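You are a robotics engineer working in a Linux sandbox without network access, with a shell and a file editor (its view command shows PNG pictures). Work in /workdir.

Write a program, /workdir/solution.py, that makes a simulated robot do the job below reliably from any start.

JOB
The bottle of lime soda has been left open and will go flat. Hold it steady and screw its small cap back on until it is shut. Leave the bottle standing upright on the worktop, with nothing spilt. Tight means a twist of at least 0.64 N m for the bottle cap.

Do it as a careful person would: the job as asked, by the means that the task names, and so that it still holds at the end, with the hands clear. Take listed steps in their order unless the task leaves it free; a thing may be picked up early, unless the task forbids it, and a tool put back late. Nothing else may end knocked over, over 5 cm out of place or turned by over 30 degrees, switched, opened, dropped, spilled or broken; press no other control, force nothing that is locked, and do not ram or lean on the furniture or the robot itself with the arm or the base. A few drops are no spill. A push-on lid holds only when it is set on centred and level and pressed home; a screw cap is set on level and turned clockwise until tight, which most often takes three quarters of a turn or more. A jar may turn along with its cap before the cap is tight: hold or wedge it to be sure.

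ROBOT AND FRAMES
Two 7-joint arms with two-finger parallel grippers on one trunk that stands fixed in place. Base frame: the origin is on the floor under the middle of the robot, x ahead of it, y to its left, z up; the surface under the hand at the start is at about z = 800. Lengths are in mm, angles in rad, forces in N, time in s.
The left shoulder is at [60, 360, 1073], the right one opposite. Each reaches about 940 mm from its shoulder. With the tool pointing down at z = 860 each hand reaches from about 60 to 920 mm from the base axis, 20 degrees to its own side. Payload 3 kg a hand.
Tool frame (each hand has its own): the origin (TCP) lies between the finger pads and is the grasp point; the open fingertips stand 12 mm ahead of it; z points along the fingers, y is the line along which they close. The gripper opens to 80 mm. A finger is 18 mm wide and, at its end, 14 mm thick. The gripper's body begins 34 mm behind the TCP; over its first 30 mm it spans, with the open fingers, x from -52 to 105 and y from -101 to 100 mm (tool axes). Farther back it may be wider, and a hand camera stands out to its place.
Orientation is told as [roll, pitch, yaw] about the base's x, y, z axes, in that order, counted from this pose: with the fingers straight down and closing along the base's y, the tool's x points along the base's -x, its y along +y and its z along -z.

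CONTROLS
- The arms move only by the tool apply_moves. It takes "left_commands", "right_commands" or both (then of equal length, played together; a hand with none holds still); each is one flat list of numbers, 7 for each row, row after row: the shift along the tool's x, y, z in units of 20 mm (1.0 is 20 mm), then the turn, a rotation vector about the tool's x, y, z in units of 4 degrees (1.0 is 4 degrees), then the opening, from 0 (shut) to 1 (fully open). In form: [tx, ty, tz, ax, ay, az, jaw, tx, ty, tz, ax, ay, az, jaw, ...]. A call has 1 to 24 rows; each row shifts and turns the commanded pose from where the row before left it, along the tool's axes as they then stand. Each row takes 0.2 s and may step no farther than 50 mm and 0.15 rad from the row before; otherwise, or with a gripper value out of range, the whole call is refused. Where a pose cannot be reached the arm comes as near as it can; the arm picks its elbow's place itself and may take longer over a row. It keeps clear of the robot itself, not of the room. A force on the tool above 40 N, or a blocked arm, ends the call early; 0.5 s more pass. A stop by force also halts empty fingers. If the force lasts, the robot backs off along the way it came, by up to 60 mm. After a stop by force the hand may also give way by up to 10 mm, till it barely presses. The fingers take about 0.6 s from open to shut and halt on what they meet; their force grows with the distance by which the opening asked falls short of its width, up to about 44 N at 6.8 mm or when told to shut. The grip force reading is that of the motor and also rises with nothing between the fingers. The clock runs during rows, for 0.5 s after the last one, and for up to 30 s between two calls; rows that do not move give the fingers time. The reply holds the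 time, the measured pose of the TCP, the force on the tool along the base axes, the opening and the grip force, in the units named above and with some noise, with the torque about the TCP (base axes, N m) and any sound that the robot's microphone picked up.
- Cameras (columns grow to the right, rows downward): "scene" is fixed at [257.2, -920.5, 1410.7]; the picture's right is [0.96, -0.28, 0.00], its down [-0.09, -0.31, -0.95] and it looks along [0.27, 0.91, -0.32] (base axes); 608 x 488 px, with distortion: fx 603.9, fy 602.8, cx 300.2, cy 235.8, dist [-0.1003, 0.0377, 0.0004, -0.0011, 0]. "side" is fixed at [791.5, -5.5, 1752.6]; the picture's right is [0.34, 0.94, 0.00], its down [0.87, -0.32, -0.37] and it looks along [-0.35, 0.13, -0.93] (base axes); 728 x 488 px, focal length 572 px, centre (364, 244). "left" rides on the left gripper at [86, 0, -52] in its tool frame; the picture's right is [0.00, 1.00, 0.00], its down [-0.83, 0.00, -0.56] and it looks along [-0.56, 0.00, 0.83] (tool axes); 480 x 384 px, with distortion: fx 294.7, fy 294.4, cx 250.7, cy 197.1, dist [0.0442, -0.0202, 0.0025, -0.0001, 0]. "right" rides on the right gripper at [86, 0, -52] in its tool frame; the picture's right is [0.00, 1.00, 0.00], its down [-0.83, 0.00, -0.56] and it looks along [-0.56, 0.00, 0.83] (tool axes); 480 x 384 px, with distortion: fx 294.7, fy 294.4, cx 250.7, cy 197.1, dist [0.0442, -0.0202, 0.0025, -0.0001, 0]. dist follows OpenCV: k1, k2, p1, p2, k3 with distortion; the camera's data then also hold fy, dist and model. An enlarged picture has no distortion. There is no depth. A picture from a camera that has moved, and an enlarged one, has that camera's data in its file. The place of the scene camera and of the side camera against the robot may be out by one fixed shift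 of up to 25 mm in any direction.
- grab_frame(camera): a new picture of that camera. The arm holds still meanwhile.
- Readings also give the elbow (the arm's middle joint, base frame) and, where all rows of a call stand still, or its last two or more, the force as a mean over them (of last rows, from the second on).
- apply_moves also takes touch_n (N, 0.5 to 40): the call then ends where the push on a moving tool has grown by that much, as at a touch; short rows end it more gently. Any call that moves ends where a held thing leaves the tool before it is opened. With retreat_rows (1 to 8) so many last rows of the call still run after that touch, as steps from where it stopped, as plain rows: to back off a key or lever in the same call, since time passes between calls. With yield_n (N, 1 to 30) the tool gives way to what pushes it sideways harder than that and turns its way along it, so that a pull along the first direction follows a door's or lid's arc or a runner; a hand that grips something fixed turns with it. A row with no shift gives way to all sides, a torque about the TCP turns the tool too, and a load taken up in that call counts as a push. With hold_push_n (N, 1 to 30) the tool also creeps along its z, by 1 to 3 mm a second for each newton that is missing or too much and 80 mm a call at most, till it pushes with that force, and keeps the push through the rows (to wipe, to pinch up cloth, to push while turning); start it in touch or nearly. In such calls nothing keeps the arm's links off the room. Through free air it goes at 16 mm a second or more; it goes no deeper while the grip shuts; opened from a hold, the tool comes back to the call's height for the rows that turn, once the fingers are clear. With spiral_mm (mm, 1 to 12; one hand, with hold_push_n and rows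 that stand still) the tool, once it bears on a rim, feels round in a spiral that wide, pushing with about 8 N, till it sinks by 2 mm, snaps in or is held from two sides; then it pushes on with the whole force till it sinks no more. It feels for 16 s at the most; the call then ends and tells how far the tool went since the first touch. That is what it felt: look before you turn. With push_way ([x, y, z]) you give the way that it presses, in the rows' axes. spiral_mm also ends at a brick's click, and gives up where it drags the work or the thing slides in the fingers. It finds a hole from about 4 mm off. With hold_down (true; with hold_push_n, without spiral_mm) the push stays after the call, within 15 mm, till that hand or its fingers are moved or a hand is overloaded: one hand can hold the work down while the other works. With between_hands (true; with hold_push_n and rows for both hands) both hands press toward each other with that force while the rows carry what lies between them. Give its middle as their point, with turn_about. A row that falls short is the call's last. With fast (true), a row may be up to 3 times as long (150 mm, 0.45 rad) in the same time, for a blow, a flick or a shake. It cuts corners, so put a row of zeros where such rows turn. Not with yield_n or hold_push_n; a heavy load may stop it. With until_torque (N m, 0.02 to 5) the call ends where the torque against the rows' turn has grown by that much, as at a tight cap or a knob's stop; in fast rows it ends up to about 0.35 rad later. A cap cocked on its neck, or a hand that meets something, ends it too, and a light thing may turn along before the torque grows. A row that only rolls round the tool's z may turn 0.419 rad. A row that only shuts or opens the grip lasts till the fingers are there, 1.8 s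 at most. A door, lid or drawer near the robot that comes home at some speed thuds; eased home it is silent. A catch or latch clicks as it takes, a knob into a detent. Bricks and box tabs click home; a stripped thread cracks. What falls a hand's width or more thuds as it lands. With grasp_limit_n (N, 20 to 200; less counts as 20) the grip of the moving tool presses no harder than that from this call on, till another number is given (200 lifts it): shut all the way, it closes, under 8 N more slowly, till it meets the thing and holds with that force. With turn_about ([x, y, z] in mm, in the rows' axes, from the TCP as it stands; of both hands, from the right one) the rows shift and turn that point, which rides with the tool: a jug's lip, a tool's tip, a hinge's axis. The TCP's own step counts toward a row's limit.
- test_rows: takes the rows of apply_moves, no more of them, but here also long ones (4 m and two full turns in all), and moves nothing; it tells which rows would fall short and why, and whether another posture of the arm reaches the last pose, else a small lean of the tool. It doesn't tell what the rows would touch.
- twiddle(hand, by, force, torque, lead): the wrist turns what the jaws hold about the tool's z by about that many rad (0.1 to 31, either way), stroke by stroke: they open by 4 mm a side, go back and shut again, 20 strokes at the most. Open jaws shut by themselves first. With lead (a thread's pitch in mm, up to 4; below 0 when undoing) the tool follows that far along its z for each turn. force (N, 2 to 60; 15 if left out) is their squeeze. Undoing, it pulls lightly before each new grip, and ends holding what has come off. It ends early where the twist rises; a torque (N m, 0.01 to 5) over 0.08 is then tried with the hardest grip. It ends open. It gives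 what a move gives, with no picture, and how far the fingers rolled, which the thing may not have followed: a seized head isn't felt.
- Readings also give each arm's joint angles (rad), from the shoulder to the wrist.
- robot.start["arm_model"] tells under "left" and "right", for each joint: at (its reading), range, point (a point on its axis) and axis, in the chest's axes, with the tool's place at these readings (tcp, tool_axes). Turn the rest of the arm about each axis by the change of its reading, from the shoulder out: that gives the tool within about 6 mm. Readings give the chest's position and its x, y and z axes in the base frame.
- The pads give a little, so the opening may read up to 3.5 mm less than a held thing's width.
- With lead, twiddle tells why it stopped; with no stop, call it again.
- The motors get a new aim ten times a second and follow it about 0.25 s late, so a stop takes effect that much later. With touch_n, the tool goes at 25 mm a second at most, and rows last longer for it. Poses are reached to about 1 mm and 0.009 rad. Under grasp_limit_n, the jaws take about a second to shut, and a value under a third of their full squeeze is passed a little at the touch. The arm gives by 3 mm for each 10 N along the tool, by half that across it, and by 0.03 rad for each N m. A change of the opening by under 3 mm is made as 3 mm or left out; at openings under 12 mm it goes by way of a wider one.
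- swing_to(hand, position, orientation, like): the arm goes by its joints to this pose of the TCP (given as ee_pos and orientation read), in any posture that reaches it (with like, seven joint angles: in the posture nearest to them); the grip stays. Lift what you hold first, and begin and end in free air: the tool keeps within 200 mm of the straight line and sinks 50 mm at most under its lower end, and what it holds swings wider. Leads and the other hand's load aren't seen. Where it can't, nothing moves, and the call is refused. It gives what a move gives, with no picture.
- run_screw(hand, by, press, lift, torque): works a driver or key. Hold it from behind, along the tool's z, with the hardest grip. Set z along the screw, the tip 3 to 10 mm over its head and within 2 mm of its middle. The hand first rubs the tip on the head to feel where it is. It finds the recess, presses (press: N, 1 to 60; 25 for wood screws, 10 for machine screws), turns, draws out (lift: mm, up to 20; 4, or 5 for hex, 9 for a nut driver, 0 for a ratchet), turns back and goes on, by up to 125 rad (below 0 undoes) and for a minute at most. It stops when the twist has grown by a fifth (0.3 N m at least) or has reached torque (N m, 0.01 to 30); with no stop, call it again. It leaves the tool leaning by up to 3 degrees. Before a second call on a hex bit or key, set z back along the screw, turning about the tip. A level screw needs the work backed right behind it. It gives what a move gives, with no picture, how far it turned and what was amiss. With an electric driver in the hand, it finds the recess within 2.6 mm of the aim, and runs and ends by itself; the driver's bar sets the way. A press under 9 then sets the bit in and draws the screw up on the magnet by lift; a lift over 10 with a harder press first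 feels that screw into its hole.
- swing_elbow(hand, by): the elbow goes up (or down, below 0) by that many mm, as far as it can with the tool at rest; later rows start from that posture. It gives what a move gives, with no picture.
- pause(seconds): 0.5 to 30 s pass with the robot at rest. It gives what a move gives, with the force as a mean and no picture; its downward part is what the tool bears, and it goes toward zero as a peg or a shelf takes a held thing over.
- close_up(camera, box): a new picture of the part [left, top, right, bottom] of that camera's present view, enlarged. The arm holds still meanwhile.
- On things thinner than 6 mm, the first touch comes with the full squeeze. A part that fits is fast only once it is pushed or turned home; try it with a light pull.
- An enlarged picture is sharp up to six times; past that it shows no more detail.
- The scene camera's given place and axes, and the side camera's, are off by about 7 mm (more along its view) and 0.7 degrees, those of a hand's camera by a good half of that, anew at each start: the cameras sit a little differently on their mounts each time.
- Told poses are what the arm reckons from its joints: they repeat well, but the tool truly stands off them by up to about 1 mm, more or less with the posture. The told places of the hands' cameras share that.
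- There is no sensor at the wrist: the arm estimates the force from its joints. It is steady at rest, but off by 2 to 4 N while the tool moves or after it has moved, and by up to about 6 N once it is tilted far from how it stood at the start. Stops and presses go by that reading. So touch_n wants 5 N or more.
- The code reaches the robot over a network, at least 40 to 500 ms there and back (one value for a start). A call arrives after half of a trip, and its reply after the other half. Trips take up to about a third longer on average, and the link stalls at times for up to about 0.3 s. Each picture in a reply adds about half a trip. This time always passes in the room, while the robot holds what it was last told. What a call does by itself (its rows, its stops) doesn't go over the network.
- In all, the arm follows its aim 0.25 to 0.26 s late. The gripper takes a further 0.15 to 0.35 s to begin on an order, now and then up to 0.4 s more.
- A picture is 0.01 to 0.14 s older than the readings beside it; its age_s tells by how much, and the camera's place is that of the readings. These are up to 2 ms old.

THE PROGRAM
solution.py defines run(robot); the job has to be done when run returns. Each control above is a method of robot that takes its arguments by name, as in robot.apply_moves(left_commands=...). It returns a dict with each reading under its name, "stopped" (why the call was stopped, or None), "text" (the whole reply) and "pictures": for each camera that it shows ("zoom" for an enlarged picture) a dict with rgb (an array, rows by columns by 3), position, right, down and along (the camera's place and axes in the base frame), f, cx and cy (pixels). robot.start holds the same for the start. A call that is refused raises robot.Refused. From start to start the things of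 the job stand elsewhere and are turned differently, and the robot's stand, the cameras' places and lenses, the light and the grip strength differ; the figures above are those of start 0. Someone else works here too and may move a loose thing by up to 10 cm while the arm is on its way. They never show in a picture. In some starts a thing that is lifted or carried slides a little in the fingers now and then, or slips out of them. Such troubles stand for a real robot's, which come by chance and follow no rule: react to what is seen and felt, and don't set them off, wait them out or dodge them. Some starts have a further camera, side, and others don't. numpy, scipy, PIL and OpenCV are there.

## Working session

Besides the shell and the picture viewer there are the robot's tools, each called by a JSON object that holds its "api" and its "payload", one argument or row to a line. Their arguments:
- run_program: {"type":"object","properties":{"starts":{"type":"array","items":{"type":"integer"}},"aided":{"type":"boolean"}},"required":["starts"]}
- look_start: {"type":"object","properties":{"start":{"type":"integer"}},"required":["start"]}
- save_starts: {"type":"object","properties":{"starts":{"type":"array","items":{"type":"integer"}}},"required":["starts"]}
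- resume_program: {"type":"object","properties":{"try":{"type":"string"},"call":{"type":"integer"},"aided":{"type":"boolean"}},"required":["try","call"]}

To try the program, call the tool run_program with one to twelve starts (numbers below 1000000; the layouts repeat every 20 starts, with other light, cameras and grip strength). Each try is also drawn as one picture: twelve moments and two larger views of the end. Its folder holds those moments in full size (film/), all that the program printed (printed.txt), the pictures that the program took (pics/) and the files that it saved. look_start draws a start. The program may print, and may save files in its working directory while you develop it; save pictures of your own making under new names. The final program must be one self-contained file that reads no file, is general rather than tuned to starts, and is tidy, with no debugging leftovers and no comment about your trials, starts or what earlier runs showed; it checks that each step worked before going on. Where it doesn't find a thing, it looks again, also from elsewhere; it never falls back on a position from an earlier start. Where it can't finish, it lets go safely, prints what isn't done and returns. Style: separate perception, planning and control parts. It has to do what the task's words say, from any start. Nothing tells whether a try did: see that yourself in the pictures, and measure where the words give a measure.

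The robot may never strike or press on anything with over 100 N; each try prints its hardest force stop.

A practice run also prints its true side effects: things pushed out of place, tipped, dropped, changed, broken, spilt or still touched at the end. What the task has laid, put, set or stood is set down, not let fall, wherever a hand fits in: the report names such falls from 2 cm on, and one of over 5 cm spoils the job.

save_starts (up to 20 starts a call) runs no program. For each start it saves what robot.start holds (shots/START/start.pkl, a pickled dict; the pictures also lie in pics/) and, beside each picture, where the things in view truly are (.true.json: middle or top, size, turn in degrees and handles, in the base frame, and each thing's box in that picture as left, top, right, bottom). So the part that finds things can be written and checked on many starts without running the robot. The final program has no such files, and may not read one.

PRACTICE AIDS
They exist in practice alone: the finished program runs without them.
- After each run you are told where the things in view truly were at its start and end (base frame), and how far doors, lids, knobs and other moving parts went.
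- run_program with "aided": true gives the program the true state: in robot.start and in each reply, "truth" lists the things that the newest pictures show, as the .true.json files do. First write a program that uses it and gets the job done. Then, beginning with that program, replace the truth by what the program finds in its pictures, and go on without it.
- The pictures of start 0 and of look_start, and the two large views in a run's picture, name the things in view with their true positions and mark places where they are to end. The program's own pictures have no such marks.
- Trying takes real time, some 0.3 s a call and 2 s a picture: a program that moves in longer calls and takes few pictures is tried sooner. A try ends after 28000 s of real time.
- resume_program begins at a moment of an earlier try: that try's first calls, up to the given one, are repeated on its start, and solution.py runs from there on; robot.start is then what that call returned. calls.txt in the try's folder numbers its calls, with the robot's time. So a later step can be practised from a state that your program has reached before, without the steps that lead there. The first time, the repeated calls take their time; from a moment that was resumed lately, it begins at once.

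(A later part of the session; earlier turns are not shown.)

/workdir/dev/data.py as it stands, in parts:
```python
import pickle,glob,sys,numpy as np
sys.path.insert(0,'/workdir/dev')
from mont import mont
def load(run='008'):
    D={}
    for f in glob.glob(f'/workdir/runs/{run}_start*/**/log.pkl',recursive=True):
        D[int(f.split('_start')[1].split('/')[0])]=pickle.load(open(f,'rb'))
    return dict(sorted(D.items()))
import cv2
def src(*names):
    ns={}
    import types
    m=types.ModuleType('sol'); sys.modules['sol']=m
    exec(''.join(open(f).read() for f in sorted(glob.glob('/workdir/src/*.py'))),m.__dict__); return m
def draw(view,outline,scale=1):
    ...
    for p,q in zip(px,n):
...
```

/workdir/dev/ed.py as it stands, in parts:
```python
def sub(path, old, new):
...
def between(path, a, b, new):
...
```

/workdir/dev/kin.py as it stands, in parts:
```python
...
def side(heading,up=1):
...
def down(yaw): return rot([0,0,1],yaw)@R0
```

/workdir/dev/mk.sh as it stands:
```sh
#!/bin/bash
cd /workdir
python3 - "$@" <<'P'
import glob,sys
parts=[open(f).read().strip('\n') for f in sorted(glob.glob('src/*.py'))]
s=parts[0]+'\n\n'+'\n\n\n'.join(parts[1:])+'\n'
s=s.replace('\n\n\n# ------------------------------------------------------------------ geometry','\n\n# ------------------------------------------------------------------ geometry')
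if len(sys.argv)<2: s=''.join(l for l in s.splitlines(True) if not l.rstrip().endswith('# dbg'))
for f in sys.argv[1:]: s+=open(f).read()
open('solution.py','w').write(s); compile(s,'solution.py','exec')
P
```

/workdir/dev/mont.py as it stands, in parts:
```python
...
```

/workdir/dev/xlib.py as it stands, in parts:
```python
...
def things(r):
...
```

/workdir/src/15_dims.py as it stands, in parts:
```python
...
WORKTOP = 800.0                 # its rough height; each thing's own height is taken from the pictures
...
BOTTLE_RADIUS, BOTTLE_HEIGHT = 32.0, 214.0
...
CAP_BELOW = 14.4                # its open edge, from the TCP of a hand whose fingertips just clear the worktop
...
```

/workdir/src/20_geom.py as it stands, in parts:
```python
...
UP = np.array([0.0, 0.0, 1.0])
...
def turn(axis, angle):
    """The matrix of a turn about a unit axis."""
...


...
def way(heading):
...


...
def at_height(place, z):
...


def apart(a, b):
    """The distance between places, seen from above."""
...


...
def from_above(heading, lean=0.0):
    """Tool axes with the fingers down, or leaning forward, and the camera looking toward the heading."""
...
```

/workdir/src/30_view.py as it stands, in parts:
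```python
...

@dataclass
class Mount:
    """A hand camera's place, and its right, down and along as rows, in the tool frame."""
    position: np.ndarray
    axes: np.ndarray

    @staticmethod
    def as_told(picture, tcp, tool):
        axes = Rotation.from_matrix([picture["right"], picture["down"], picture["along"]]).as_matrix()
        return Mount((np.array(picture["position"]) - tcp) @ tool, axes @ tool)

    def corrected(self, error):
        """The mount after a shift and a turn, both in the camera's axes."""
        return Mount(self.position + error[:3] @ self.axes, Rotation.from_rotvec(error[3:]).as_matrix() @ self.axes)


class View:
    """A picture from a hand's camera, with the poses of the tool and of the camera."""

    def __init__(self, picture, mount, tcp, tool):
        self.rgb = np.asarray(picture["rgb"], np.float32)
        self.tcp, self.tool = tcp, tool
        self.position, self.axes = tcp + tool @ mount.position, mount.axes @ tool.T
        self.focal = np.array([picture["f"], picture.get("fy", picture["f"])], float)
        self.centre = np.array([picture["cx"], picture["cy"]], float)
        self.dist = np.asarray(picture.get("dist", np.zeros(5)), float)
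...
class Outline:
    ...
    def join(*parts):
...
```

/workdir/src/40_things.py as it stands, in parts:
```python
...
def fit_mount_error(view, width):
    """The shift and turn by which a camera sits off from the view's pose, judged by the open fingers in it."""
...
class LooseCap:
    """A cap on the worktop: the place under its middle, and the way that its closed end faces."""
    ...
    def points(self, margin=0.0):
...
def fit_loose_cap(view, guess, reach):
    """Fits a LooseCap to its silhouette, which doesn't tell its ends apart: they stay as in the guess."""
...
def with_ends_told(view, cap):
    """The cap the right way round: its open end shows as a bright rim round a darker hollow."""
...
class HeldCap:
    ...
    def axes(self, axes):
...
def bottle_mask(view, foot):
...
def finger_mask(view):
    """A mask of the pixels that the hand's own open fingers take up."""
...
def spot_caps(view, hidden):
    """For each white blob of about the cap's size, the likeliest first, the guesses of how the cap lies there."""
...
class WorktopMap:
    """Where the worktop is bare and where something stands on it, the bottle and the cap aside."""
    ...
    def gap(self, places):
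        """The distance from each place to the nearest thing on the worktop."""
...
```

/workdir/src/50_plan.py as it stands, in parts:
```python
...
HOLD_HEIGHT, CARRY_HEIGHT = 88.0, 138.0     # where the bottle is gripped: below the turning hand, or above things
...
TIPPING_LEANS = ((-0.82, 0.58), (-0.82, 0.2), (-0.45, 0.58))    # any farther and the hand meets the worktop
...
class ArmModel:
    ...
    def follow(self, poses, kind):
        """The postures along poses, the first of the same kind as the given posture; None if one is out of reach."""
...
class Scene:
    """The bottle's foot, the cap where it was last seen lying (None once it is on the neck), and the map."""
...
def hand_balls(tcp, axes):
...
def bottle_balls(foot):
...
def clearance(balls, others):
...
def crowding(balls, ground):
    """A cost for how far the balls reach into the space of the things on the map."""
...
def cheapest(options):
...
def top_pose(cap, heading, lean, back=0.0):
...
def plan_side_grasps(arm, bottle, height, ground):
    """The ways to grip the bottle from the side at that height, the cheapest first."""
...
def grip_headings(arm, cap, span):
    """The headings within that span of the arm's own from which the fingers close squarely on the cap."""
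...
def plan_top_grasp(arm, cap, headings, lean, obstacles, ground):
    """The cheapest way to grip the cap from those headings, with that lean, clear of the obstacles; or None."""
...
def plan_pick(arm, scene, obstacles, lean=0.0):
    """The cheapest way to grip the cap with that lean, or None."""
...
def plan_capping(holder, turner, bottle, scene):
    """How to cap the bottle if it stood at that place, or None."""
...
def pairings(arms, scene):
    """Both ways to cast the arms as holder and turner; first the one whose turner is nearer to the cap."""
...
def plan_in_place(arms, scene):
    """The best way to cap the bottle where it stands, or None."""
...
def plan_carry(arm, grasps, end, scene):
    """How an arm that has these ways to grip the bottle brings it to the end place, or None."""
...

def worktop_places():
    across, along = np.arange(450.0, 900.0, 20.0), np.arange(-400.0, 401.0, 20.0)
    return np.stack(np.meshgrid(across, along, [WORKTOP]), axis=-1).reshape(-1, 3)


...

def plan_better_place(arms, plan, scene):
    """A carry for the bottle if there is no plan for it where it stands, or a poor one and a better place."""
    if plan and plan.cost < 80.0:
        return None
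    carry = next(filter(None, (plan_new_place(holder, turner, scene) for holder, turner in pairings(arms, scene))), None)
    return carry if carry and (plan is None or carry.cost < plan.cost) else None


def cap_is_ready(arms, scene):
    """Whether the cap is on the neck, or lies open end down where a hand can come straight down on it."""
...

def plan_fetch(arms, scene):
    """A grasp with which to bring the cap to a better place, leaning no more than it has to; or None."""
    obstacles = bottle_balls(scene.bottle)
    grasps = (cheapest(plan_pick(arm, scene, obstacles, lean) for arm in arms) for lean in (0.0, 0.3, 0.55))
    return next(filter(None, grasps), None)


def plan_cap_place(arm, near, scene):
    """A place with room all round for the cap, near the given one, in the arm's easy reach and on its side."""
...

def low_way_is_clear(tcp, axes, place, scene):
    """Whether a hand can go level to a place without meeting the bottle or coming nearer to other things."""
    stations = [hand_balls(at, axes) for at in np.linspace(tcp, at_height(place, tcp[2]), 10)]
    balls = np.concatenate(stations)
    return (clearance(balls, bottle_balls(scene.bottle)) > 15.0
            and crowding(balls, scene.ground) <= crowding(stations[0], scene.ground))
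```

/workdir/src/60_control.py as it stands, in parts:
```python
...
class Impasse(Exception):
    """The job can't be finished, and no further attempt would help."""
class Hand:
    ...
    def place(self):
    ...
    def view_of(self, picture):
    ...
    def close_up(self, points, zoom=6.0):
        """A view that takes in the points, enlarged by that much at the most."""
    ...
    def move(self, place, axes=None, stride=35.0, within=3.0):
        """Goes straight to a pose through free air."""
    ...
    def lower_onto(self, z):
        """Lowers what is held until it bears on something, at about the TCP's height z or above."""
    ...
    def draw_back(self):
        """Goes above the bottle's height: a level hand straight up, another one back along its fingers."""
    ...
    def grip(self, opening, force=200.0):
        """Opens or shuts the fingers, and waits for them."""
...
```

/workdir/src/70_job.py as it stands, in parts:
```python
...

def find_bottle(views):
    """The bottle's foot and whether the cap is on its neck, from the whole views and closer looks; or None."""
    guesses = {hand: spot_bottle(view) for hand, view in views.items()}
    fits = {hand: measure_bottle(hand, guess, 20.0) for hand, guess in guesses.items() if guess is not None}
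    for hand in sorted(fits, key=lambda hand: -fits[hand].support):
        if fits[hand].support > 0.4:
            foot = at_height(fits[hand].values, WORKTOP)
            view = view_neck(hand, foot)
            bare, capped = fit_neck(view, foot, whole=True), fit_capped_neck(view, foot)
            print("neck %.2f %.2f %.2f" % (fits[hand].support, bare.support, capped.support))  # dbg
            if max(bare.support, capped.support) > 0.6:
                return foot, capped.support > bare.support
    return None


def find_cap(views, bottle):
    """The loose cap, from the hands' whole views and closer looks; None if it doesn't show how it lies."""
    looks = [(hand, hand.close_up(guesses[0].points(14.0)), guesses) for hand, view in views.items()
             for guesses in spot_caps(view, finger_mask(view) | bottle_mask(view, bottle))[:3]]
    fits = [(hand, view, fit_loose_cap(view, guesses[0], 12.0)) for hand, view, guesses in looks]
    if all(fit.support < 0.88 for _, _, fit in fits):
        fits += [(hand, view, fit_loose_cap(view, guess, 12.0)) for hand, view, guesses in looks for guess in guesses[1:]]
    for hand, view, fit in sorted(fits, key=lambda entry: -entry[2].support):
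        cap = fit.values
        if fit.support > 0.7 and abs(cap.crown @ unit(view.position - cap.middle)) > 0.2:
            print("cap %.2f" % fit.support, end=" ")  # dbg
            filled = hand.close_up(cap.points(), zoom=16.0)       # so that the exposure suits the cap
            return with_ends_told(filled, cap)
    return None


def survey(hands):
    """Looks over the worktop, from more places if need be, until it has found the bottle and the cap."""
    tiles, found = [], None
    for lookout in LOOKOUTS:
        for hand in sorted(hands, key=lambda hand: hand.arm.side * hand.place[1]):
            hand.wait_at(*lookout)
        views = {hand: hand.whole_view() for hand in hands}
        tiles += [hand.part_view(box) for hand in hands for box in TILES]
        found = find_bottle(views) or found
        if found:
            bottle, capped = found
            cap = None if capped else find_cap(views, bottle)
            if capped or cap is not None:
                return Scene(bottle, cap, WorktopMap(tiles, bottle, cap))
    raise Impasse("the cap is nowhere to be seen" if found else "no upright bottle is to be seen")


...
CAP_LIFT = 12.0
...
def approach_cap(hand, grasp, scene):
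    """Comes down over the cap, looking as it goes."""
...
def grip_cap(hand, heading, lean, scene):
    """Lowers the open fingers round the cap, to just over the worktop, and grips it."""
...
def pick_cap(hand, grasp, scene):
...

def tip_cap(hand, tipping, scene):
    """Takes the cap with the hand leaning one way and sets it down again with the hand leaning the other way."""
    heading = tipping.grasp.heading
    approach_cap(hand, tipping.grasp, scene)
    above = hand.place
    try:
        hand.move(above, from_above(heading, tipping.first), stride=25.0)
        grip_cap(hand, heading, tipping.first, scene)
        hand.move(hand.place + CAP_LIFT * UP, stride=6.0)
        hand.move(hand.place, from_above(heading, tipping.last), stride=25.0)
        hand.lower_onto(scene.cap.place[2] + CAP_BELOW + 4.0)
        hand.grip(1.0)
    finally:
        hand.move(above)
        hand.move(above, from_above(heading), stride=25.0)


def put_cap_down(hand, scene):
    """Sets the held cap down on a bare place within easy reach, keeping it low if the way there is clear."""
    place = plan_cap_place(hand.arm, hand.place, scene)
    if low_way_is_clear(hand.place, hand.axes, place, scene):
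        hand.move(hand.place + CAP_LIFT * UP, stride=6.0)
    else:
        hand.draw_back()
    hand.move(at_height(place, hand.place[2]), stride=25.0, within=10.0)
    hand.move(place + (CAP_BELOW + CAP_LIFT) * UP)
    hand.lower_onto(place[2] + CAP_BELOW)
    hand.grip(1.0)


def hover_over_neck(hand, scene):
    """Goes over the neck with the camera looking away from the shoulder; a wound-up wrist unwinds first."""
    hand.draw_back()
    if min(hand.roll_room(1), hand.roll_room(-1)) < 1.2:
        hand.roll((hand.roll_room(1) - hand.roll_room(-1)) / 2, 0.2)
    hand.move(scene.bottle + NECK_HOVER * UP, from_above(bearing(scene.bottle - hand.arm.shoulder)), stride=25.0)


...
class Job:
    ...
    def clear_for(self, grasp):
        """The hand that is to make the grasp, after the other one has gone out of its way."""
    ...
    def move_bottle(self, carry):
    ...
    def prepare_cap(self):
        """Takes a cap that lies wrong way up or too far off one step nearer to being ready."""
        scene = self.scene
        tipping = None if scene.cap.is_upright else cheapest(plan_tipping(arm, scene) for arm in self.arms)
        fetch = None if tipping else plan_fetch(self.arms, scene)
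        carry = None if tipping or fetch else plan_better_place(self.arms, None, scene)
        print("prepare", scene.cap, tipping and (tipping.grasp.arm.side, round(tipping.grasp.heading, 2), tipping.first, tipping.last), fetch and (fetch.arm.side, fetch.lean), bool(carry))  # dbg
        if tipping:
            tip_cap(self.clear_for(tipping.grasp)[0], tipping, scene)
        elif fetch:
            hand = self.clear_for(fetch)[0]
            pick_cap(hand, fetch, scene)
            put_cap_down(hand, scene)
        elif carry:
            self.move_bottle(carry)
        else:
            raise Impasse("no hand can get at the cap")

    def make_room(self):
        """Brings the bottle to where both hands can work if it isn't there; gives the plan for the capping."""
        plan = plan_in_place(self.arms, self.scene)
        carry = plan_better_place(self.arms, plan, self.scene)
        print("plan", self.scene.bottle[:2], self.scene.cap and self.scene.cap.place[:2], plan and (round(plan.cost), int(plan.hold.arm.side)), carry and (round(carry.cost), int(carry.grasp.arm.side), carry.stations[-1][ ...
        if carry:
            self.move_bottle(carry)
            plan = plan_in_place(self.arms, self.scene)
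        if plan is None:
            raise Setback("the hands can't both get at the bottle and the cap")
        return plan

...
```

View /workdir/dev/v.png

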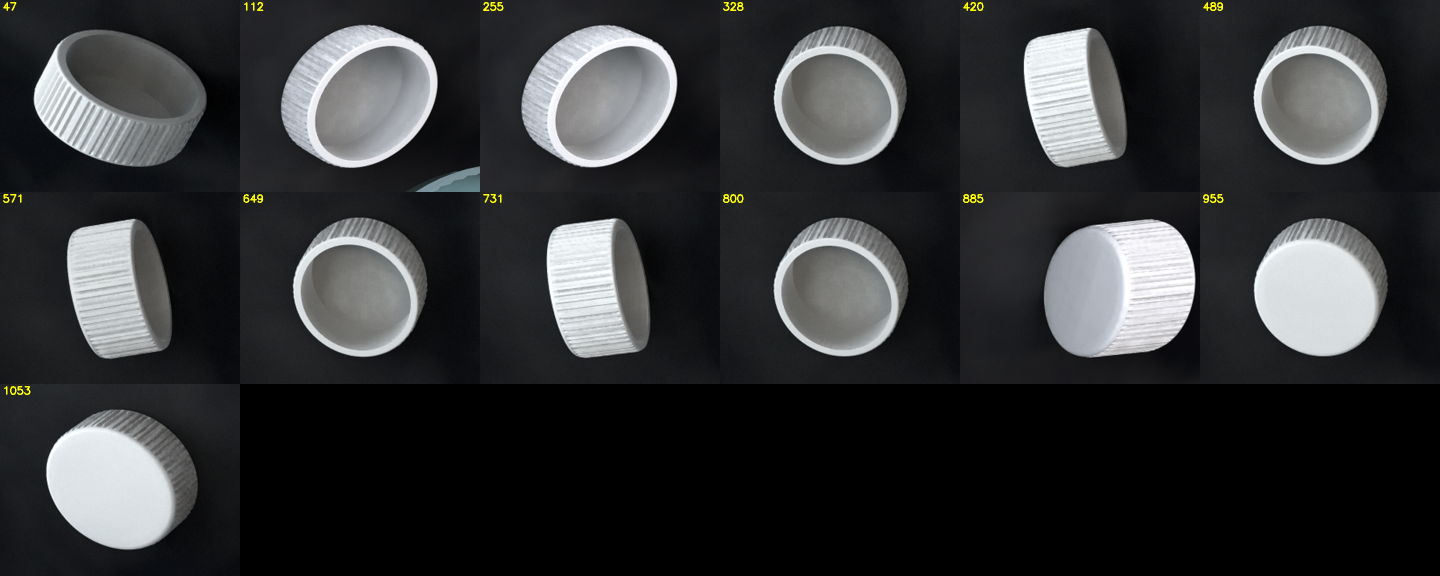

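```bash
cd /workdir; cat dev/show.py | head -40; python3 dev/show.py 'runs/028_start3' __init__ 0 1 1 ; cp dev/v.png /tmp/a.png; python3 dev/show.py 'runs/028_start3' has_slid 0 6 3; python3 - <<'P'
import cv2,numpy as np
a=cv2.imread('/tmp/a.png');b=cv2.imread('/workdir/dev/v.png');print(a.shape,b.shape)
P
```

```text
# usage: show.py RUNDIR pattern [first count cols]
from data import *
import os
def fits(d):
    L=pickle.load(open(os.path.join(d,'log.pkl'),'rb')); pic=None; out=[]; st=dict(L['start']); T={}; n=0
    for e in L['log']:
        if e['kind']=='call':
            st.update(e['reply']); n+=1
            for t in (st.get('truth') or {}).get('things',[]) if isinstance(st.get('truth'),dict) else (st.get('truth') or []): T[t['name']]=t
            if e['reply'].get('pictures'): pic=list(e['reply']['pictures'].values())[0]; cam=e['kw'].get('camera')
        else: out.append(dict(e,pic=pic,cam=cam,st=dict(st),T=dict(T),n=n))
    return out
def view_of(S,f):
    m=S.Mount.as_told(f["pic"],f["tcp"],f["tool"]); v=S.View(f["pic"],m,f["tcp"],f["tool"]); v.position,v.axes=f['position'],f['axes']; return v
if __name__=='__main__':
    S=src(); ims=[];lab=[]
    for d in sorted(glob.glob('/workdir/runs/'+sys.argv[1])):
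      for f in fits(d):
        if any(p in f['who'] for p in sys.argv[2].split(',')):
            v=view_of(S,f); ims.append((v,f)); lab.append(f"{d.split('start')[1]}/{f['n']} {f['who'][1]} {f['support']:.2f} {np.round(f['values'],1)}")
    a,n,c=(list(map(int,sys.argv[3:]))+[0,12,4][len(sys.argv)-3:])
    print('\n'.join(lab))
    mont([draw(v,S.Outline(**f['outline'])) for v,f in ims[a:a+n]],'/workdir/dev/v.png',c,400,320,lab[a:a+n])

Traceback (most recent call last):
AttributeError: '_idat' object has no attribute 'fileno'

During handling of the above exception, another exception occurred:

Traceback (most recent call last):
  File "/workdir/dev/show.py", line 23, in <module>
    mont([draw(v,S.Outline(**f['outline'])) for v,f in ims[a:a+n]],'/workdir/dev/v.png',c,400,320,lab[a:a+n])
    ~~~~^^^^^^^^^^^^^^^^^^^^^^^^^^^^^^^^^^^^^^^^^^^^^^^^^^^^^^^^^^^^^^^^^^^^^^^^^^^^^^^^^^^^^^^^^^^^^^^^^^^^^
  File "/workdir/dev/mont.py", line 11, in mont
    M.save(out)
    ~~~~~~^^^^^
ValueError: cannot write empty image
Traceback (most recent call last):
AttributeError: '_idat' object has no attribute 'fileno'

During handling of the above exception, another exception occurred:

Traceback (most recent call last):
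  File "/workdir/dev/show.py", line 23, in <module>
    mont([draw(v,S.Outline(**f['outline'])) for v,f in ims[a:a+n]],'/workdir/dev/v.png',c,400,320,lab[a:a+n])
    ~~~~^^^^^^^^^^^^^^^^^^^^^^^^^^^^^^^^^^^^^^^^^^^^^^^^^^^^^^^^^^^^^^^^^^^^^^^^^^^^^^^^^^^^^^^^^^^^^^^^^^^^^
  File "/workdir/dev/mont.py", line 11, in mont
    M.save(out)
    ~~~~~~^^^^^
ValueError: cannot write empty image
Traceback (most recent call last):
  File "<stdin>", line 2, in <module>
AttributeError: 'NoneType' object has no attribute 'shape'
```

```bash
cd /workdir; python3 dev/show.py '028_start3' has_slid,__init__ 0 6 3 2>&1 | tail -12 | cut -c1-100
```

```text
3/120 has_slid 0.76 [55.6  0.9  5.7]
3/120 has_slid 0.75 [55.6  0.9  5.7]
3/120 has_slid 0.43 [55.9  0.   3.8]
3/123 has_slid 0.75 [55.6  0.9  5.7]
3/123 has_slid 0.75 [55.5  0.9  5.8]
3/123 has_slid 0.72 [55.6  0.9  5.7]
3/126 has_slid 0.74 [55.6  0.9  5.7]
3/126 has_slid 0.74 [55.6  0.9  5.7]
3/126 has_slid 0.46 [55.9  0.1  3.8]
3/129 has_slid 0.70 [55.6  0.9  5.7]
3/129 has_slid 0.71 [55.6  0.9  5.7]
3/129 has_slid 0.46 [55.9  0.   3.8]
```

View /workdir/dev/v.png

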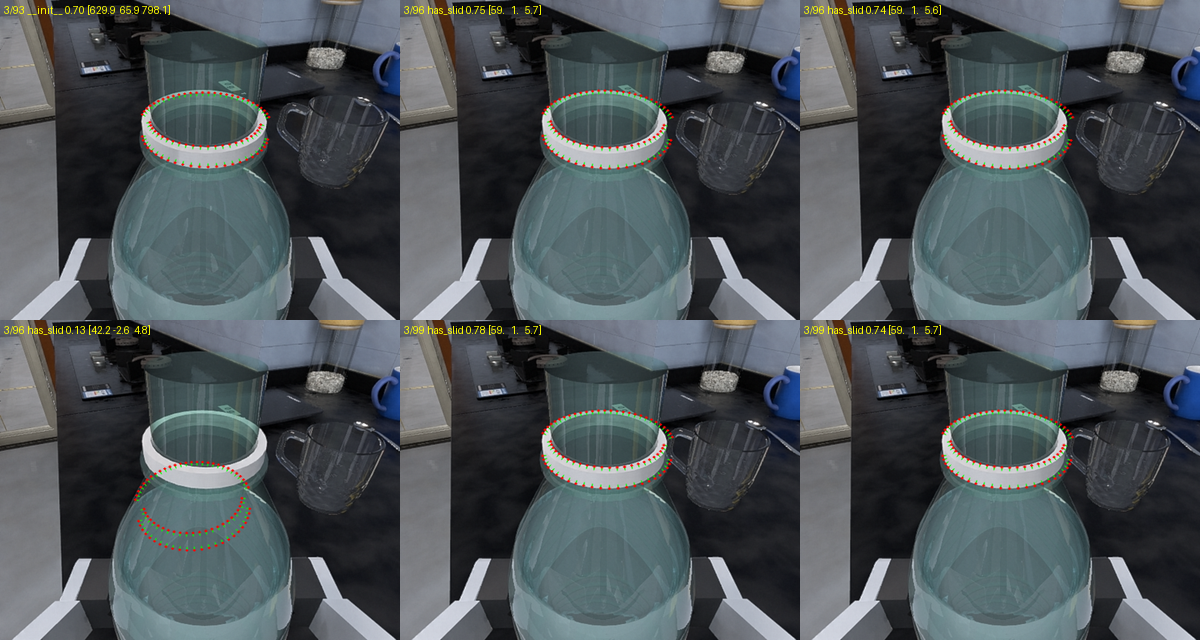

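```bash
cd /workdir/dev; cat ed.py; cat > e30.py <<'P'
from ed import *
sub('70_job','''def find_bottle(views):''','''def tell_ends(hand, cap):
    """The cap the right way round, from a view that it fills, so that the exposure suits it."""
    view = hand.close_up(cap.points(2.0), zoom=16.0)
    return with_ends_told(view, fit_loose_cap(view, cap, 4.0).values)


def find_bottle(views):''')
between('70_job','def find_cap(views, bottle):','def survey(hands):','''def find_cap(views, bottle):
    """The loose cap, from the hands' whole views and closer looks; or None.

    The ends of a cap on its side don't show well from above, so they are not told apart here.
    """
    looks = [(hand, hand.close_up(guesses[0].points(14.0)), guesses) for hand, view in views.items()
             for guesses in spot_caps(view, finger_mask(view) | bottle_mask(view, bottle))[:3]]
    fits = [(fit_loose_cap(view, guesses[0], 12.0), hand) for hand, view, guesses in looks]
    if all(fit.support < 0.88 for fit, _ in fits):
        fits += [(fit_loose_cap(view, guess, 12.0), hand) for hand, view, guesses in looks for guess in guesses[1:]]
    fit, hand = max(fits, key=lambda entry: entry[0].support, default=(None, None))
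    if fit is None or fit.support < 0.7:
        return None
    print("cap %.2f" % fit.support, end=" ")  # dbg
    return tell_ends(hand, fit.values) if fit.values.is_flat else fit.values


''')
between('70_job','def tip_cap(hand, tipping, scene):','def put_cap_down','''def tip_cap(hand, tipping, scene):
    """Takes the cap with the hand leaning one way and sets it down again with the hand leaning the other way."""
    heading = tipping.grasp.heading
    approach_cap(hand, tipping.grasp, scene)
    cap, above = tell_ends(hand, scene.cap), hand.place
    if cap.is_upright:
        return
    first, last = tipping.leans if cap.is_flat or cap.crown @ way(heading) > 0 else tipping.leans[::-1]
    print("tip", cap, first, last)  # dbg
    try:
        hand.move(above, from_above(heading, first), stride=25.0)
        grip_cap(hand, heading, first, scene)
        hand.move(hand.place + CAP_LIFT * UP, stride=6.0)
        hand.move(hand.place, from_above(heading, last), stride=25.0)
        hand.lower_onto(cap.place[2] + CAP_BELOW + 4.0)
        hand.grip(1.0)
    finally:
        hand.move(above)
        hand.move(above, from_above(heading), stride=25.0)


''')
between('50_plan','@dataclass\nclass Tipping:','def plan_fetch','''@dataclass
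class Tipping:
    """A grasp from above, and the backward and the forward lean between which the hand swings the cap."""
    grasp: Grasp
    leans: tuple
    cost: float


def plan_tipping(arm, scene):
    """How to tip a cap over where it lies: from its crown onto its side, or from its side onto its edge; or None."""
    cap, obstacles, plans = scene.cap, bottle_balls(scene.bottle), []
    headings = [heading for heading in grip_headings(arm, cap, 1.8) if cap.is_flat or abs(cap.crown @ way(heading)) > 0.9]
    for grasp in filter(None, (plan_top_grasp(arm, cap, [heading], 0.0, obstacles, scene.ground) for heading in headings)):
        for leans in TIPPING_LEANS[:1] if cap.is_flat else TIPPING_LEANS:
            poses = [top_pose(cap, grasp.heading, lean) for lean in np.linspace(*leans, 5)[::-1]]
            postures = arm.follow(poses, grasp.joints)
            if postures is not None:
                balls = np.concatenate([arm.balls(joints) for joints in postures])
                if clearance(balls, obstacles) > 20.0 and crowding(balls, scene.ground) < 60.0:
                    cost = grasp.cost + max(map(arm.strain, postures)) - 40.0 * (leans[1] - leans[0])
                    plans.append(Tipping(grasp, leans, cost))
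    return cheapest(plans)


''')
sub('70_job','tipping.first, tipping.last), fetch','tipping.leans), fetch')
P
python3 e30.py; cd ..; dev/mk.sh dev/tail.py; ls dev/t*.py | tr '\n' ' '
```

```text
def sub(path, old, new):
    path='/workdir/src/'+path; s=open(path).read(); assert s.count(old)==1,(path,old,s.count(old)); open(path,'w').write(s.replace(old,new))
def between(path, a, b, new):
    path='/workdir/src/'+path; s=open(path).read(); i=s.index(a); j=s.index(b,i) if b else len(s); open(path,'w').write(s[:i]+new+s[j:])
dev/t1.py dev/t10.py dev/t11.py dev/t12.py dev/t13.py dev/t14.py dev/t15.py dev/t16.py dev/t17.py dev/t18.py dev/t19.py dev/t2.py dev/t20.py dev/t21.py dev/t3.py dev/t4.py dev/t5.py dev/t6.py dev/t7.py dev/t8.py dev/t9.py dev/tail.py Traceback (most recent call last):
  File "/workdir/dev/e30.py", line 2, in <module>
    sub('70_job','''def find_bottle(views):''','''def tell_ends(hand, cap):
    ~~~^^^^^^^^^^^^^^^^^^^^^^^^^^^^^^^^^^^^^^^^^^^^^^^^^^^^^^^^^^^^^^^^^^^^
        """The cap the right way round, from a view that it fills, so that the exposure suits it."""
        ^^^^^^^^^^^^^^^^^^^^^^^^^^^^^^^^^^^^^^^^^^^^^^^^^^^^^^^^^^^^^^^^^^^^^^^^^^^^^^^^^^^^^^^^^^^^
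    ...<3 lines>...
    
    
    def find_bottle(views):''')
    ^^^^^^^^^^^^^^^^^^^^^^^^^^^
  File "/workdir/dev/ed.py", line 2, in sub
    path='/workdir/src/'+path; s=open(path).read(); assert s.count(old)==1,(path,old,s.count(old)); open(path,'w').write(s.replace(old,new))
                                 ~~~~^^^^^^
FileNotFoundError: [Errno 2] No such file or directory: '/workdir/src/70_job'
```

```bash
cd /workdir/dev; sed -i "s/path='\/workdir\/src\/'+path;/path='\/workdir\/src\/'+path.removesuffix('.py')+'.py';/" ed.py; python3 e30.py; cd ..; dev/mk.sh dev/tail.py
cat > dev/replay.py <<'P'
from data import *
import os
class Replay:
    class Refused(Exception): pass
    def __init__(s,d):
        L=pickle.load(open(os.path.join(d,'log.pkl'),'rb')); s.start=L['start']; s.calls=[e for e in L['log'] if e['kind']=='call']; s.i=0
    def __getattr__(s,name):
        def call(**kw):
            e=s.calls[s.i]; assert e['name']==name,(s.i,e['name'],name); s.i+=1; return e['reply']
        return call
def first_scene(S,d):
    """bottle, cap and map from the first survey of a logged run"""
    R=Replay(d); job=S.Job(R); hands=job.hands; tiles=[]; rd=hands[0].readings; H={h.name:h for h in hands}; T={}
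    for e in R.calls:
        if 'survey' not in e['who']: break
        rd.update(e['reply'])
        for t in (rd.get('truth') or []): T[t['name']]=t
        if e['name']=='grab_frame':
            h=H[e['kw']['camera']]; p=e['reply']['pictures'][h.name]; f=S.fit_mount_error(h.view_of(p),h.width); h.mount=h.mount.corrected(f.values)
        if e['name']=='close_up' and e['who'][2] in('survey','<listcomp>'): tiles.append(H[e['kw']['camera']].view_of(e['reply']['pictures']['zoom']))
    b=[t for n,t in T.items() if n=='bottle of lime soda'][0]['centre']; c=T['bottle cap']['centre']
    bottle=S.at_height(b,800); cap=S.LooseCap(S.at_height(c,800),S.UP)
    return job,S.Scene(bottle,cap,S.WorktopMap(tiles,bottle,cap))
P
cat > dev/t22.py <<'P'
from replay import *
import time
S=src(); job,sc=first_scene(S,'/workdir/runs/'+sys.argv[1]); print(sc.bottle,sc.cap)
if len(sys.argv)>2: sc.bottle=np.array([float(sys.argv[2]),float(sys.argv[3]),800])
for arm in job.arms:
    p=S.plan_cap_place(arm,sc.cap.place,sc); out=[]
    for h in range(0,180,15):
        s2=S.Scene(sc.bottle,S.LooseCap(p,S.way(np.radians(h))),sc.ground); t=time.time()
        k=S.cheapest(S.plan_tipping(a,s2) for a in job.arms); out.append('%d:%s'%(h,k and ('L' if k.grasp.arm.side>0 else 'R')+str(S.TIPPING_LEANS.index(k.leans))))
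    s2=S.Scene(sc.bottle,S.LooseCap(p,-S.UP),sc.ground); k=S.cheapest(S.plan_tipping(a,s2) for a in job.arms)
    print(arm.side,p,*out,'flat',bool(k),'%.1fs'%(time.time()-t))
P
for r in 026_start3 026_start9 026_start10 026_start13; do python3 dev/t22.py $r; done
```

```text
[722.  54. 800.] LooseCap(place=array([ 730., -130.,  800.]), crown=array([0., 0., 1.]))
1.0 [670. 320. 800.] 0:L0 15:L0 30:L0 45:L0 60:L0 75:L0 90:L0 105:L0 120:L0 135:L0 150:L0 165:L0 flat True 0.3s
-1.0 [ 650. -120.  800.] 0:None 15:None 30:None 45:None 60:R2 75:None 90:None 105:R2 120:R2 135:R2 150:None 165:None flat False 0.6sTraceback (most recent call last):
  File "/workdir/dev/t22.py", line 3, in <module>
    S=src(); job,sc=first_scene(S,'/workdir/runs/'+sys.argv[1]); print(sc.bottle,sc.cap)
                    ~~~~~~~~~~~^^^^^^^^^^^^^^^^^^^^^^^^^^^^^^^^
  File "/workdir/dev/replay.py", line 21, in first_scene
    b=[t for n,t in T.items() if n=='bottle of lime soda'][0]['centre']; c=T['bottle cap']['centre']
                                                                           ~^^^^^^^^^^^^^^
KeyError: 'bottle cap'
Traceback (most recent call last):
  File "/workdir/dev/t22.py", line 3, in <module>
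    S=src(); job,sc=first_scene(S,'/workdir/runs/'+sys.argv[1]); print(sc.bottle,sc.cap)
                    ~~~~~~~~~~~^^^^^^^^^^^^^^^^^^^^^^^^^^^^^^^^
  File "/workdir/dev/replay.py", line 21, in first_scene
    b=[t for n,t in T.items() if n=='bottle of lime soda'][0]['centre']; c=T['bottle cap']['centre']
                                                                           ~^^^^^^^^^^^^^^
KeyError: 'bottle cap'
Traceback (most recent call last):
  File "/workdir/dev/t22.py", line 3, in <module>
    S=src(); job,sc=first_scene(S,'/workdir/runs/'+sys.argv[1]); print(sc.bottle,sc.cap)
                    ~~~~~~~~~~~^^^^^^^^^^^^^^^^^^^^^^^^^^^^^^^^
  File "/workdir/dev/replay.py", line 21, in first_scene
    b=[t for n,t in T.items() if n=='bottle of lime soda'][0]['centre']; c=T['bottle cap']['centre']
                                                                           ~^^^^^^^^^^^^^^
KeyError: 'bottle cap'
```

```bash
cd /workdir/dev; cat > e31.py <<'P'
from ed import *
between('50_plan','def worktop_places():','def plan_better_place','''def best_places(cost_of, count):
    """Up to so many places on the worktop, well apart, the cheapest first."""
    across, along = np.arange(450.0, 900.0, 20.0), np.arange(-400.0, 401.0, 20.0)
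    places = np.stack(np.meshgrid(across, along, [WORKTOP]), axis=-1).reshape(-1, 3)
    costs = cost_of(places)
    for _ in range(count):
        if np.isfinite(costs.min()):
            place = places[np.argmin(costs)]
            costs[apart(places, place) < 45.0] = np.inf
            yield place


def shortfall(value, wanted):
    return np.maximum(wanted - value, 0.0)


def standing_cost(places, scene):
    """A cost for bringing the bottle to each place, infinite where it has no room to stand."""
    room = scene.ground.room(places) - BOTTLE_RADIUS
    return np.where(room < 18.0, np.inf, 0.3 * apart(places, scene.bottle) + 3.0 * shortfall(room, 50.0))


def plan_new_place(holder, turner, scene):
    """The carry to the place where the bottle is best capped, at the cost of both; None if there is no such place."""
    def rough_cost(places):
        beside = np.inf if scene.cap is None else holder.side * (places[:, 1] - scene.cap.place[1])
        return (standing_cost(places, scene) + 2.0 * shortfall(beside, 150.0)
                + 2.0 * shortfall(700.0, apart(places, turner.shoulder))
                + 1.0 * shortfall(760.0, apart(places, holder.shoulder)))

    grasps = {arm: plan_side_grasps(arm, scene.bottle, CARRY_HEIGHT, scene.ground) for arm in (holder, turner)}
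    carries = []
    for place in best_places(rough_cost, 12):
        capping = plan_capping(holder, turner, place, scene)
        carry = capping and cheapest(plan_carry(arm, grasps[arm], place, scene) for arm in grasps)
        if carry:
            carry.cost += capping.cost
            carries.append(carry)
        if len(carries) == 4:
            break
    return cheapest(carries)


''')
between('50_plan','def plan_fetch(arms, scene):','def low_way_is_clear','''def cap_places(arm, near, scene):
    """Places with room all round for the cap, near the given one, in the arm's easy reach and on its side."""
    def cost(places):
        return (0.3 * apart(places, near) + 2.0 * shortfall(630.0, apart(places, arm.shoulder))
                + 5.0 * shortfall(scene.ground.room(places), 100.0) + shortfall(scene.ground.gap(places), 170.0)
                + 2.0 * shortfall(arm.side * (places[:, 1] - scene.bottle[1]), 260.0))

    return [place for place in best_places(cost, 6) if scene.ground.room(place) > 45.0]


@dataclass
class Fetch:
    """A grasp of the cap, and the place and the heading at which the hand sets it down."""
    grasp: Grasp
    place: np.ndarray
    heading: float


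def plan_fetch(arms, scene):
    """How to bring the cap to where it is ready or can be tipped, leaning no more than need be; or None."""
    obstacles = bottle_balls(scene.bottle)
    picks = (plan_pick(arm, scene, obstacles, lean) for lean in (0.0, 0.3, 0.55) for _, arm in pairings(arms, scene))
    for grasp in filter(None, picks):
        for place in cap_places(grasp.arm, scene.cap.place, scene):
            for spin in (0.0,) if scene.cap.is_flat else (0.0, 0.5, -0.5, 1.0, -1.0):
                then = Scene(scene.bottle, LooseCap(place, turn(UP, spin) @ scene.cap.crown), scene.ground)
                heading = grasp.heading + spin
                if (plan_top_grasp(grasp.arm, then.cap, [heading], grasp.lean, obstacles, scene.ground)
                        and (cap_is_ready(arms, then) or plan_tipping(arms, then))):
                    return Fetch(grasp, place, heading)
    return None


def plan_clearing(arms, scene):
    """A carry that takes the bottle farther from the cap, so that a hand has room there; or None."""
    wanted = apart(scene.bottle, scene.cap.place) + 130.0

    def cost(places):
        return standing_cost(places, scene) + 3.0 * shortfall(apart(places, scene.cap.place), wanted)

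    grasps = {arm: plan_side_grasps(arm, scene.bottle, CARRY_HEIGHT, scene.ground) for arm in arms}
    carries = (cheapest(plan_carry(arm, grasps[arm], place, scene) for arm in arms) for place in best_places(cost, 8))
    return next(filter(None, carries), None) if wanted < 500.0 else None


''')
between('50_plan','def plan_tipping(arm, scene):','def cap_places','''def plan_tipping_by(arm, heading, scene):
    """The best way for that arm to tip the cap over from that heading, or None."""
    cap, obstacles, plans = scene.cap, bottle_balls(scene.bottle), []
    grasp = plan_top_grasp(arm, cap, [heading], 0.0, obstacles, scene.ground)
    if grasp is None:
        return None
    for leans in TIPPING_LEANS[:1] if cap.is_flat else TIPPING_LEANS:
        postures = arm.follow([top_pose(cap, heading, lean) for lean in np.linspace(*leans, 5)[::-1]], grasp.joints)
        if postures is not None:
            balls = np.concatenate([arm.balls(joints) for joints in postures])
            if clearance(balls, obstacles) > 20.0 and crowding(balls, scene.ground) < 60.0:
                cost = grasp.cost + max(map(arm.strain, postures)) - 40.0 * (leans[1] - leans[0])
                plans.append(Tipping(grasp, leans, cost))
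    return cheapest(plans)


def plan_tipping(arms, scene):
    """How to tip a cap over where it lies: from its crown onto its side, or from its side onto its edge; or None."""
    cap = scene.cap
    return cheapest(plan_tipping_by(arm, heading, scene) for arm in arms for heading in grip_headings(arm, cap, 1.8)
                    if not cap.is_upright and (cap.is_flat or abs(cap.crown @ way(heading)) > 0.9))


''')
between('70_job','def put_cap_down(hand, scene):','def hover_over_neck','''def put_cap_down(hand, place, axes, scene):
    """Sets the held cap down on a bare place, keeping it low if the way there is clear."""
    if low_way_is_clear(hand.place, hand.axes, place, axes, scene):
        hand.move(hand.place + CAP_LIFT * UP, stride=6.0)
    else:
        hand.draw_back()
    hand.move(at_height(place, hand.place[2]), axes, stride=25.0, within=10.0)
    hand.move(place + (CAP_BELOW + CAP_LIFT) * UP)
    hand.lower_onto(place[2] + CAP_BELOW)
    hand.grip(1.0)


def fetch_cap(hand, fetch, scene):
    pick_cap(hand, fetch.grasp, scene)
    put_cap_down(hand, fetch.place, from_above(fetch.heading, fetch.grasp.lean), scene)


''')
between('50_plan','def low_way_is_clear',None,'''def low_way_is_clear(tcp, axes, place, end_axes, scene):
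    """Whether a hand can go level to a place without meeting the bottle or coming nearer to other things."""
    spin = Rotation.from_matrix(end_axes @ axes.T).as_rotvec()
    stations = [hand_balls(tcp + part * at_height(place - tcp, 0.0), Rotation.from_rotvec(part * spin).as_matrix() @ axes)
                for part in np.linspace(0.0, 1.0, 10)]
    balls = np.concatenate(stations)
    return (clearance(balls, bottle_balls(scene.bottle)) > 15.0
            and crowding(balls, scene.ground) <= max(crowding(stations[end], scene.ground) for end in (0, -1)))
''')
between('70_job','        tipping = None if scene.cap.is_upright','    def make_room','''        tipping = plan_tipping(self.arms, scene)
        fetch = None if tipping else plan_fetch(self.arms, scene)
        carry = None if tipping or fetch else plan_clearing(self.arms, scene)
        print("prepare", scene.cap, tipping and (tipping.grasp.arm.side, round(tipping.grasp.heading, 2), tipping.leans), fetch and (fetch.grasp.arm.side, fetch.grasp.lean, fetch.place), carry and carry.stations[-1][0])  # dbg
        if tipping:
            tip_cap(self.clear_for(tipping.grasp)[0], tipping, scene)
        elif fetch:
            fetch_cap(self.clear_for(fetch.grasp)[0], fetch, scene)
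        elif carry:
            self.move_bottle(carry)
        else:
            raise Impasse("no hand can get at the cap")

''')
sub('70_job','''                put_cap_down(hand, scene)
            elif''','''                put_cap_down(hand, cap_places(hand.arm, hand.place, scene)[0], hand.axes, scene)
            elif''')
sub('50_plan','''    return [place for place in best_places(cost, 6) if scene.ground.room(place) > 45.0]''','''    return list(best_places(cost, 6))''')
sub('50_plan','''        return (0.3 * apart(places, near) + 2.0 * shortfall(630.0, apart(places, arm.shoulder))
                + 5.0 * shortfall(scene.ground.room(places), 100.0) + shortfall(scene.ground.gap(places), 170.0)
''','''        room = scene.ground.room(places)
        return (0.3 * apart(places, near) + 2.0 * shortfall(630.0, apart(places, arm.shoulder))
                + 5.0 * shortfall(room, 100.0) + 50.0 * shortfall(room, 45.0) + shortfall(scene.ground.gap(places), 170.0)
''')
P
python3 e31.py; cd ..; dev/mk.sh dev/tail.py
python3 - <<'P'
s=open('/workdir/dev/replay.py').read()
s=s.replace("""    b=[t for n,t in T.items() if n=='bottle of lime soda'][0]['centre']; c=T['bottle cap']['centre']
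""","""    F=[e for e in pickle.load(open(os.path.join(d,'log.pkl'),'rb'))['log'] if e['kind']=='fit' and 'survey' in e['who']+['survey'*('find_cap' in e['who'] or 'find_bottle' in e['who'])]][:12]
    b=max([f for f in F if 'measure_bottle' in f['who']][:2],key=lambda f:f['support'])['values']; c=max([f for f in F if 'find_cap' in f['who']][:3],key=lambda f:f['support'])['values']
""").replace("        for t in (rd.get('truth') or []): T[t['name']]=t\n","")
open('/workdir/dev/replay.py','w').write(s)
P
cat > dev/t22.py <<'P'
from replay import *
import time
S=src(); job,sc0=first_scene(S,'/workdir/runs/'+sys.argv[1]); print(sc0.bottle,sc0.cap.place); arms=job.arms
rng=np.random.default_rng(int(sys.argv[2]) if len(sys.argv)>2 else 0); G=sc0.ground
plan=S.plan_in_place(arms,sc0); carry=S.plan_better_place(arms,plan,sc0); b0=carry.stations[-1][0] if carry else sc0.bottle
for k in range(8):
    while True:
        p=(sc0.cap.place+b0)/2+np.r_[rng.normal(0,110,2),0]
        if G.room(p)>20 and S.apart(p,b0)>50: break
    crown=[S.UP,-S.UP,S.way(rng.uniform(0,6.28))][k%3]
    sc=S.Scene(b0.copy(),S.LooseCap(p,crown),G); out=[]; t=time.time()
    for step in range(9):
        if S.cap_is_ready(arms,sc):
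            plan=S.plan_in_place(arms,sc); carry=S.plan_better_place(arms,plan,sc)
            out.append('ready(%s,%s)'%(plan and round(plan.cost),carry and round(carry.cost))); break
        tp=S.plan_tipping(arms,sc)
        if tp:
            out.append('tip'); sc.cap=S.LooseCap(sc.cap.place,S.way(tp.grasp.heading) if sc.cap.is_flat else S.UP); continue
        f=S.plan_fetch(arms,sc)
        if f:
            out.append('fetch%s'%f.place[:2].astype(int)); sc.cap=S.LooseCap(f.place,S.turn(S.UP,f.heading-f.grasp.heading)@sc.cap.crown); continue
        c=S.plan_clearing(arms,sc)
        if c: sc.bottle=c.stations[-1][0]; out.append('clear%s'%sc.bottle[:2].astype(int)); continue
        out.append('IMPASSE'); break
    print(p[:2].astype(int),crown.round(1),*out,'%.0fs'%(time.time()-t))
P
for r in 026_start3 026_start9 026_start10 026_start13; do python3 dev/t22.py $r > /tmp/o_$r 2>&1 & done; wait; cat /tmp/o_026*; nproc
```

```text
[640.31 164.7  800.  ] [678.84 -80.95 800.  ]
[648  24] [0. 0. 1.] ready(32,None) 0s
[645 -19] [-0. -0. -1.] fetch[ 610 -100] tip tip ready(23,None) 4s
[777 143] [-1.  -0.3  0. ] clear[590 400] fetch[610 -60] tip ready(None,120) 4s
[ 638 -216] [0. 0. 1.] ready(23,None) 1s
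[574   4] [-0. -0. -1.] fetch[610 340] tip tip ready(12,None) 3s
[749  25] [0.7 0.7 0. ] fetch[ 610 -100] tip ready(23,None) 1s
[561  78] [0. 0. 1.] ready(None,103) 3s
[644 -42] [-0. -0. -1.] tip tip ready(24,None) 1s
[721.27  55.29 800.  ] [ 729.26 -129.22  800.  ]
[693 -39] [0. 0. 1.] ready(32,None) 1s
[691 -83] [-0. -0. -1.] fetch[670 340] tip tip ready(9,None) 15s
[823  79] [-1.  -0.3  0. ] clear[650 360] clear[ 610 -340] fetch[650 140] tip ready(None,280) 3s
[ 684 -280] [0. 0. 1.] ready(108,None) 1s
[619 -59] [-0. -0. -1.] fetch[670 340] tip tip ready(9,None) 4s
[794 -38] [0.7 0.7 0. ] clear[650 260] fetch[650 -60] tip ready(None,87) 6s
[606  14] [0. 0. 1.] ready(None,309) 2s
[ 689 -106] [-0. -0. -1.] fetch[670 340] tip tip ready(9,None) 6s
[608.16 -69.1  800.  ] [728.01 -82.39 800.  ]
[692 -25] [0. 0. 1.] ready(89,63) 3s
[690 -70] [-0. -0. -1.] fetch[ 650 -200] tip tip ready(15,None) 2s
[822  92] [-1.  -0.3  0. ] clear[ 630 -180] fetch[650 140] tip ready(None,55) 4s
[ 683 -266] [0. 0. 1.] ready(53,None) 1s
[619 -45] [-0. -0. -1.] fetch[ 650 -200] tip tip ready(15,None) 2s
[793 -25] [0.7 0.7 0. ] fetch[ 650 -200] tip ready(15,None) 1s
[778   0] [0. 0. 1.] fetch[ 650 -200] ready(15,None) 1s
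[577 -61] [-0. -0. -1.] fetch[ 650 -200] tip tip ready(15,None) 2s
[575.35 160.48 800.  ] [728.76 -78.96 800.  ]
[665  26] [0. 0. 1.] ready(63,None) 1s
[663 -18] [-0. -0. -1.] fetch[ 670 -200] tip tip ready(54,None) 4s
[795 144] [-1.  -0.3  0. ] clear[ 650 -180] fetch[690 340] tip ready(None,56) 4s
[ 656 -214] [0. 0. 1.] ready(54,None) 1s
[592   5] [-0. -0. -1.] fetch[650 400] tip tip ready(181,None) 5s
[766  26] [0.7 0.7 0. ] fetch[ 670 -200] tip ready(54,None) 1s
[578  79] [0. 0. 1.] ready(None,436) 2s
[662 -41] [-0. -0. -1.] tip tip ready(54,None) 1s
2
```

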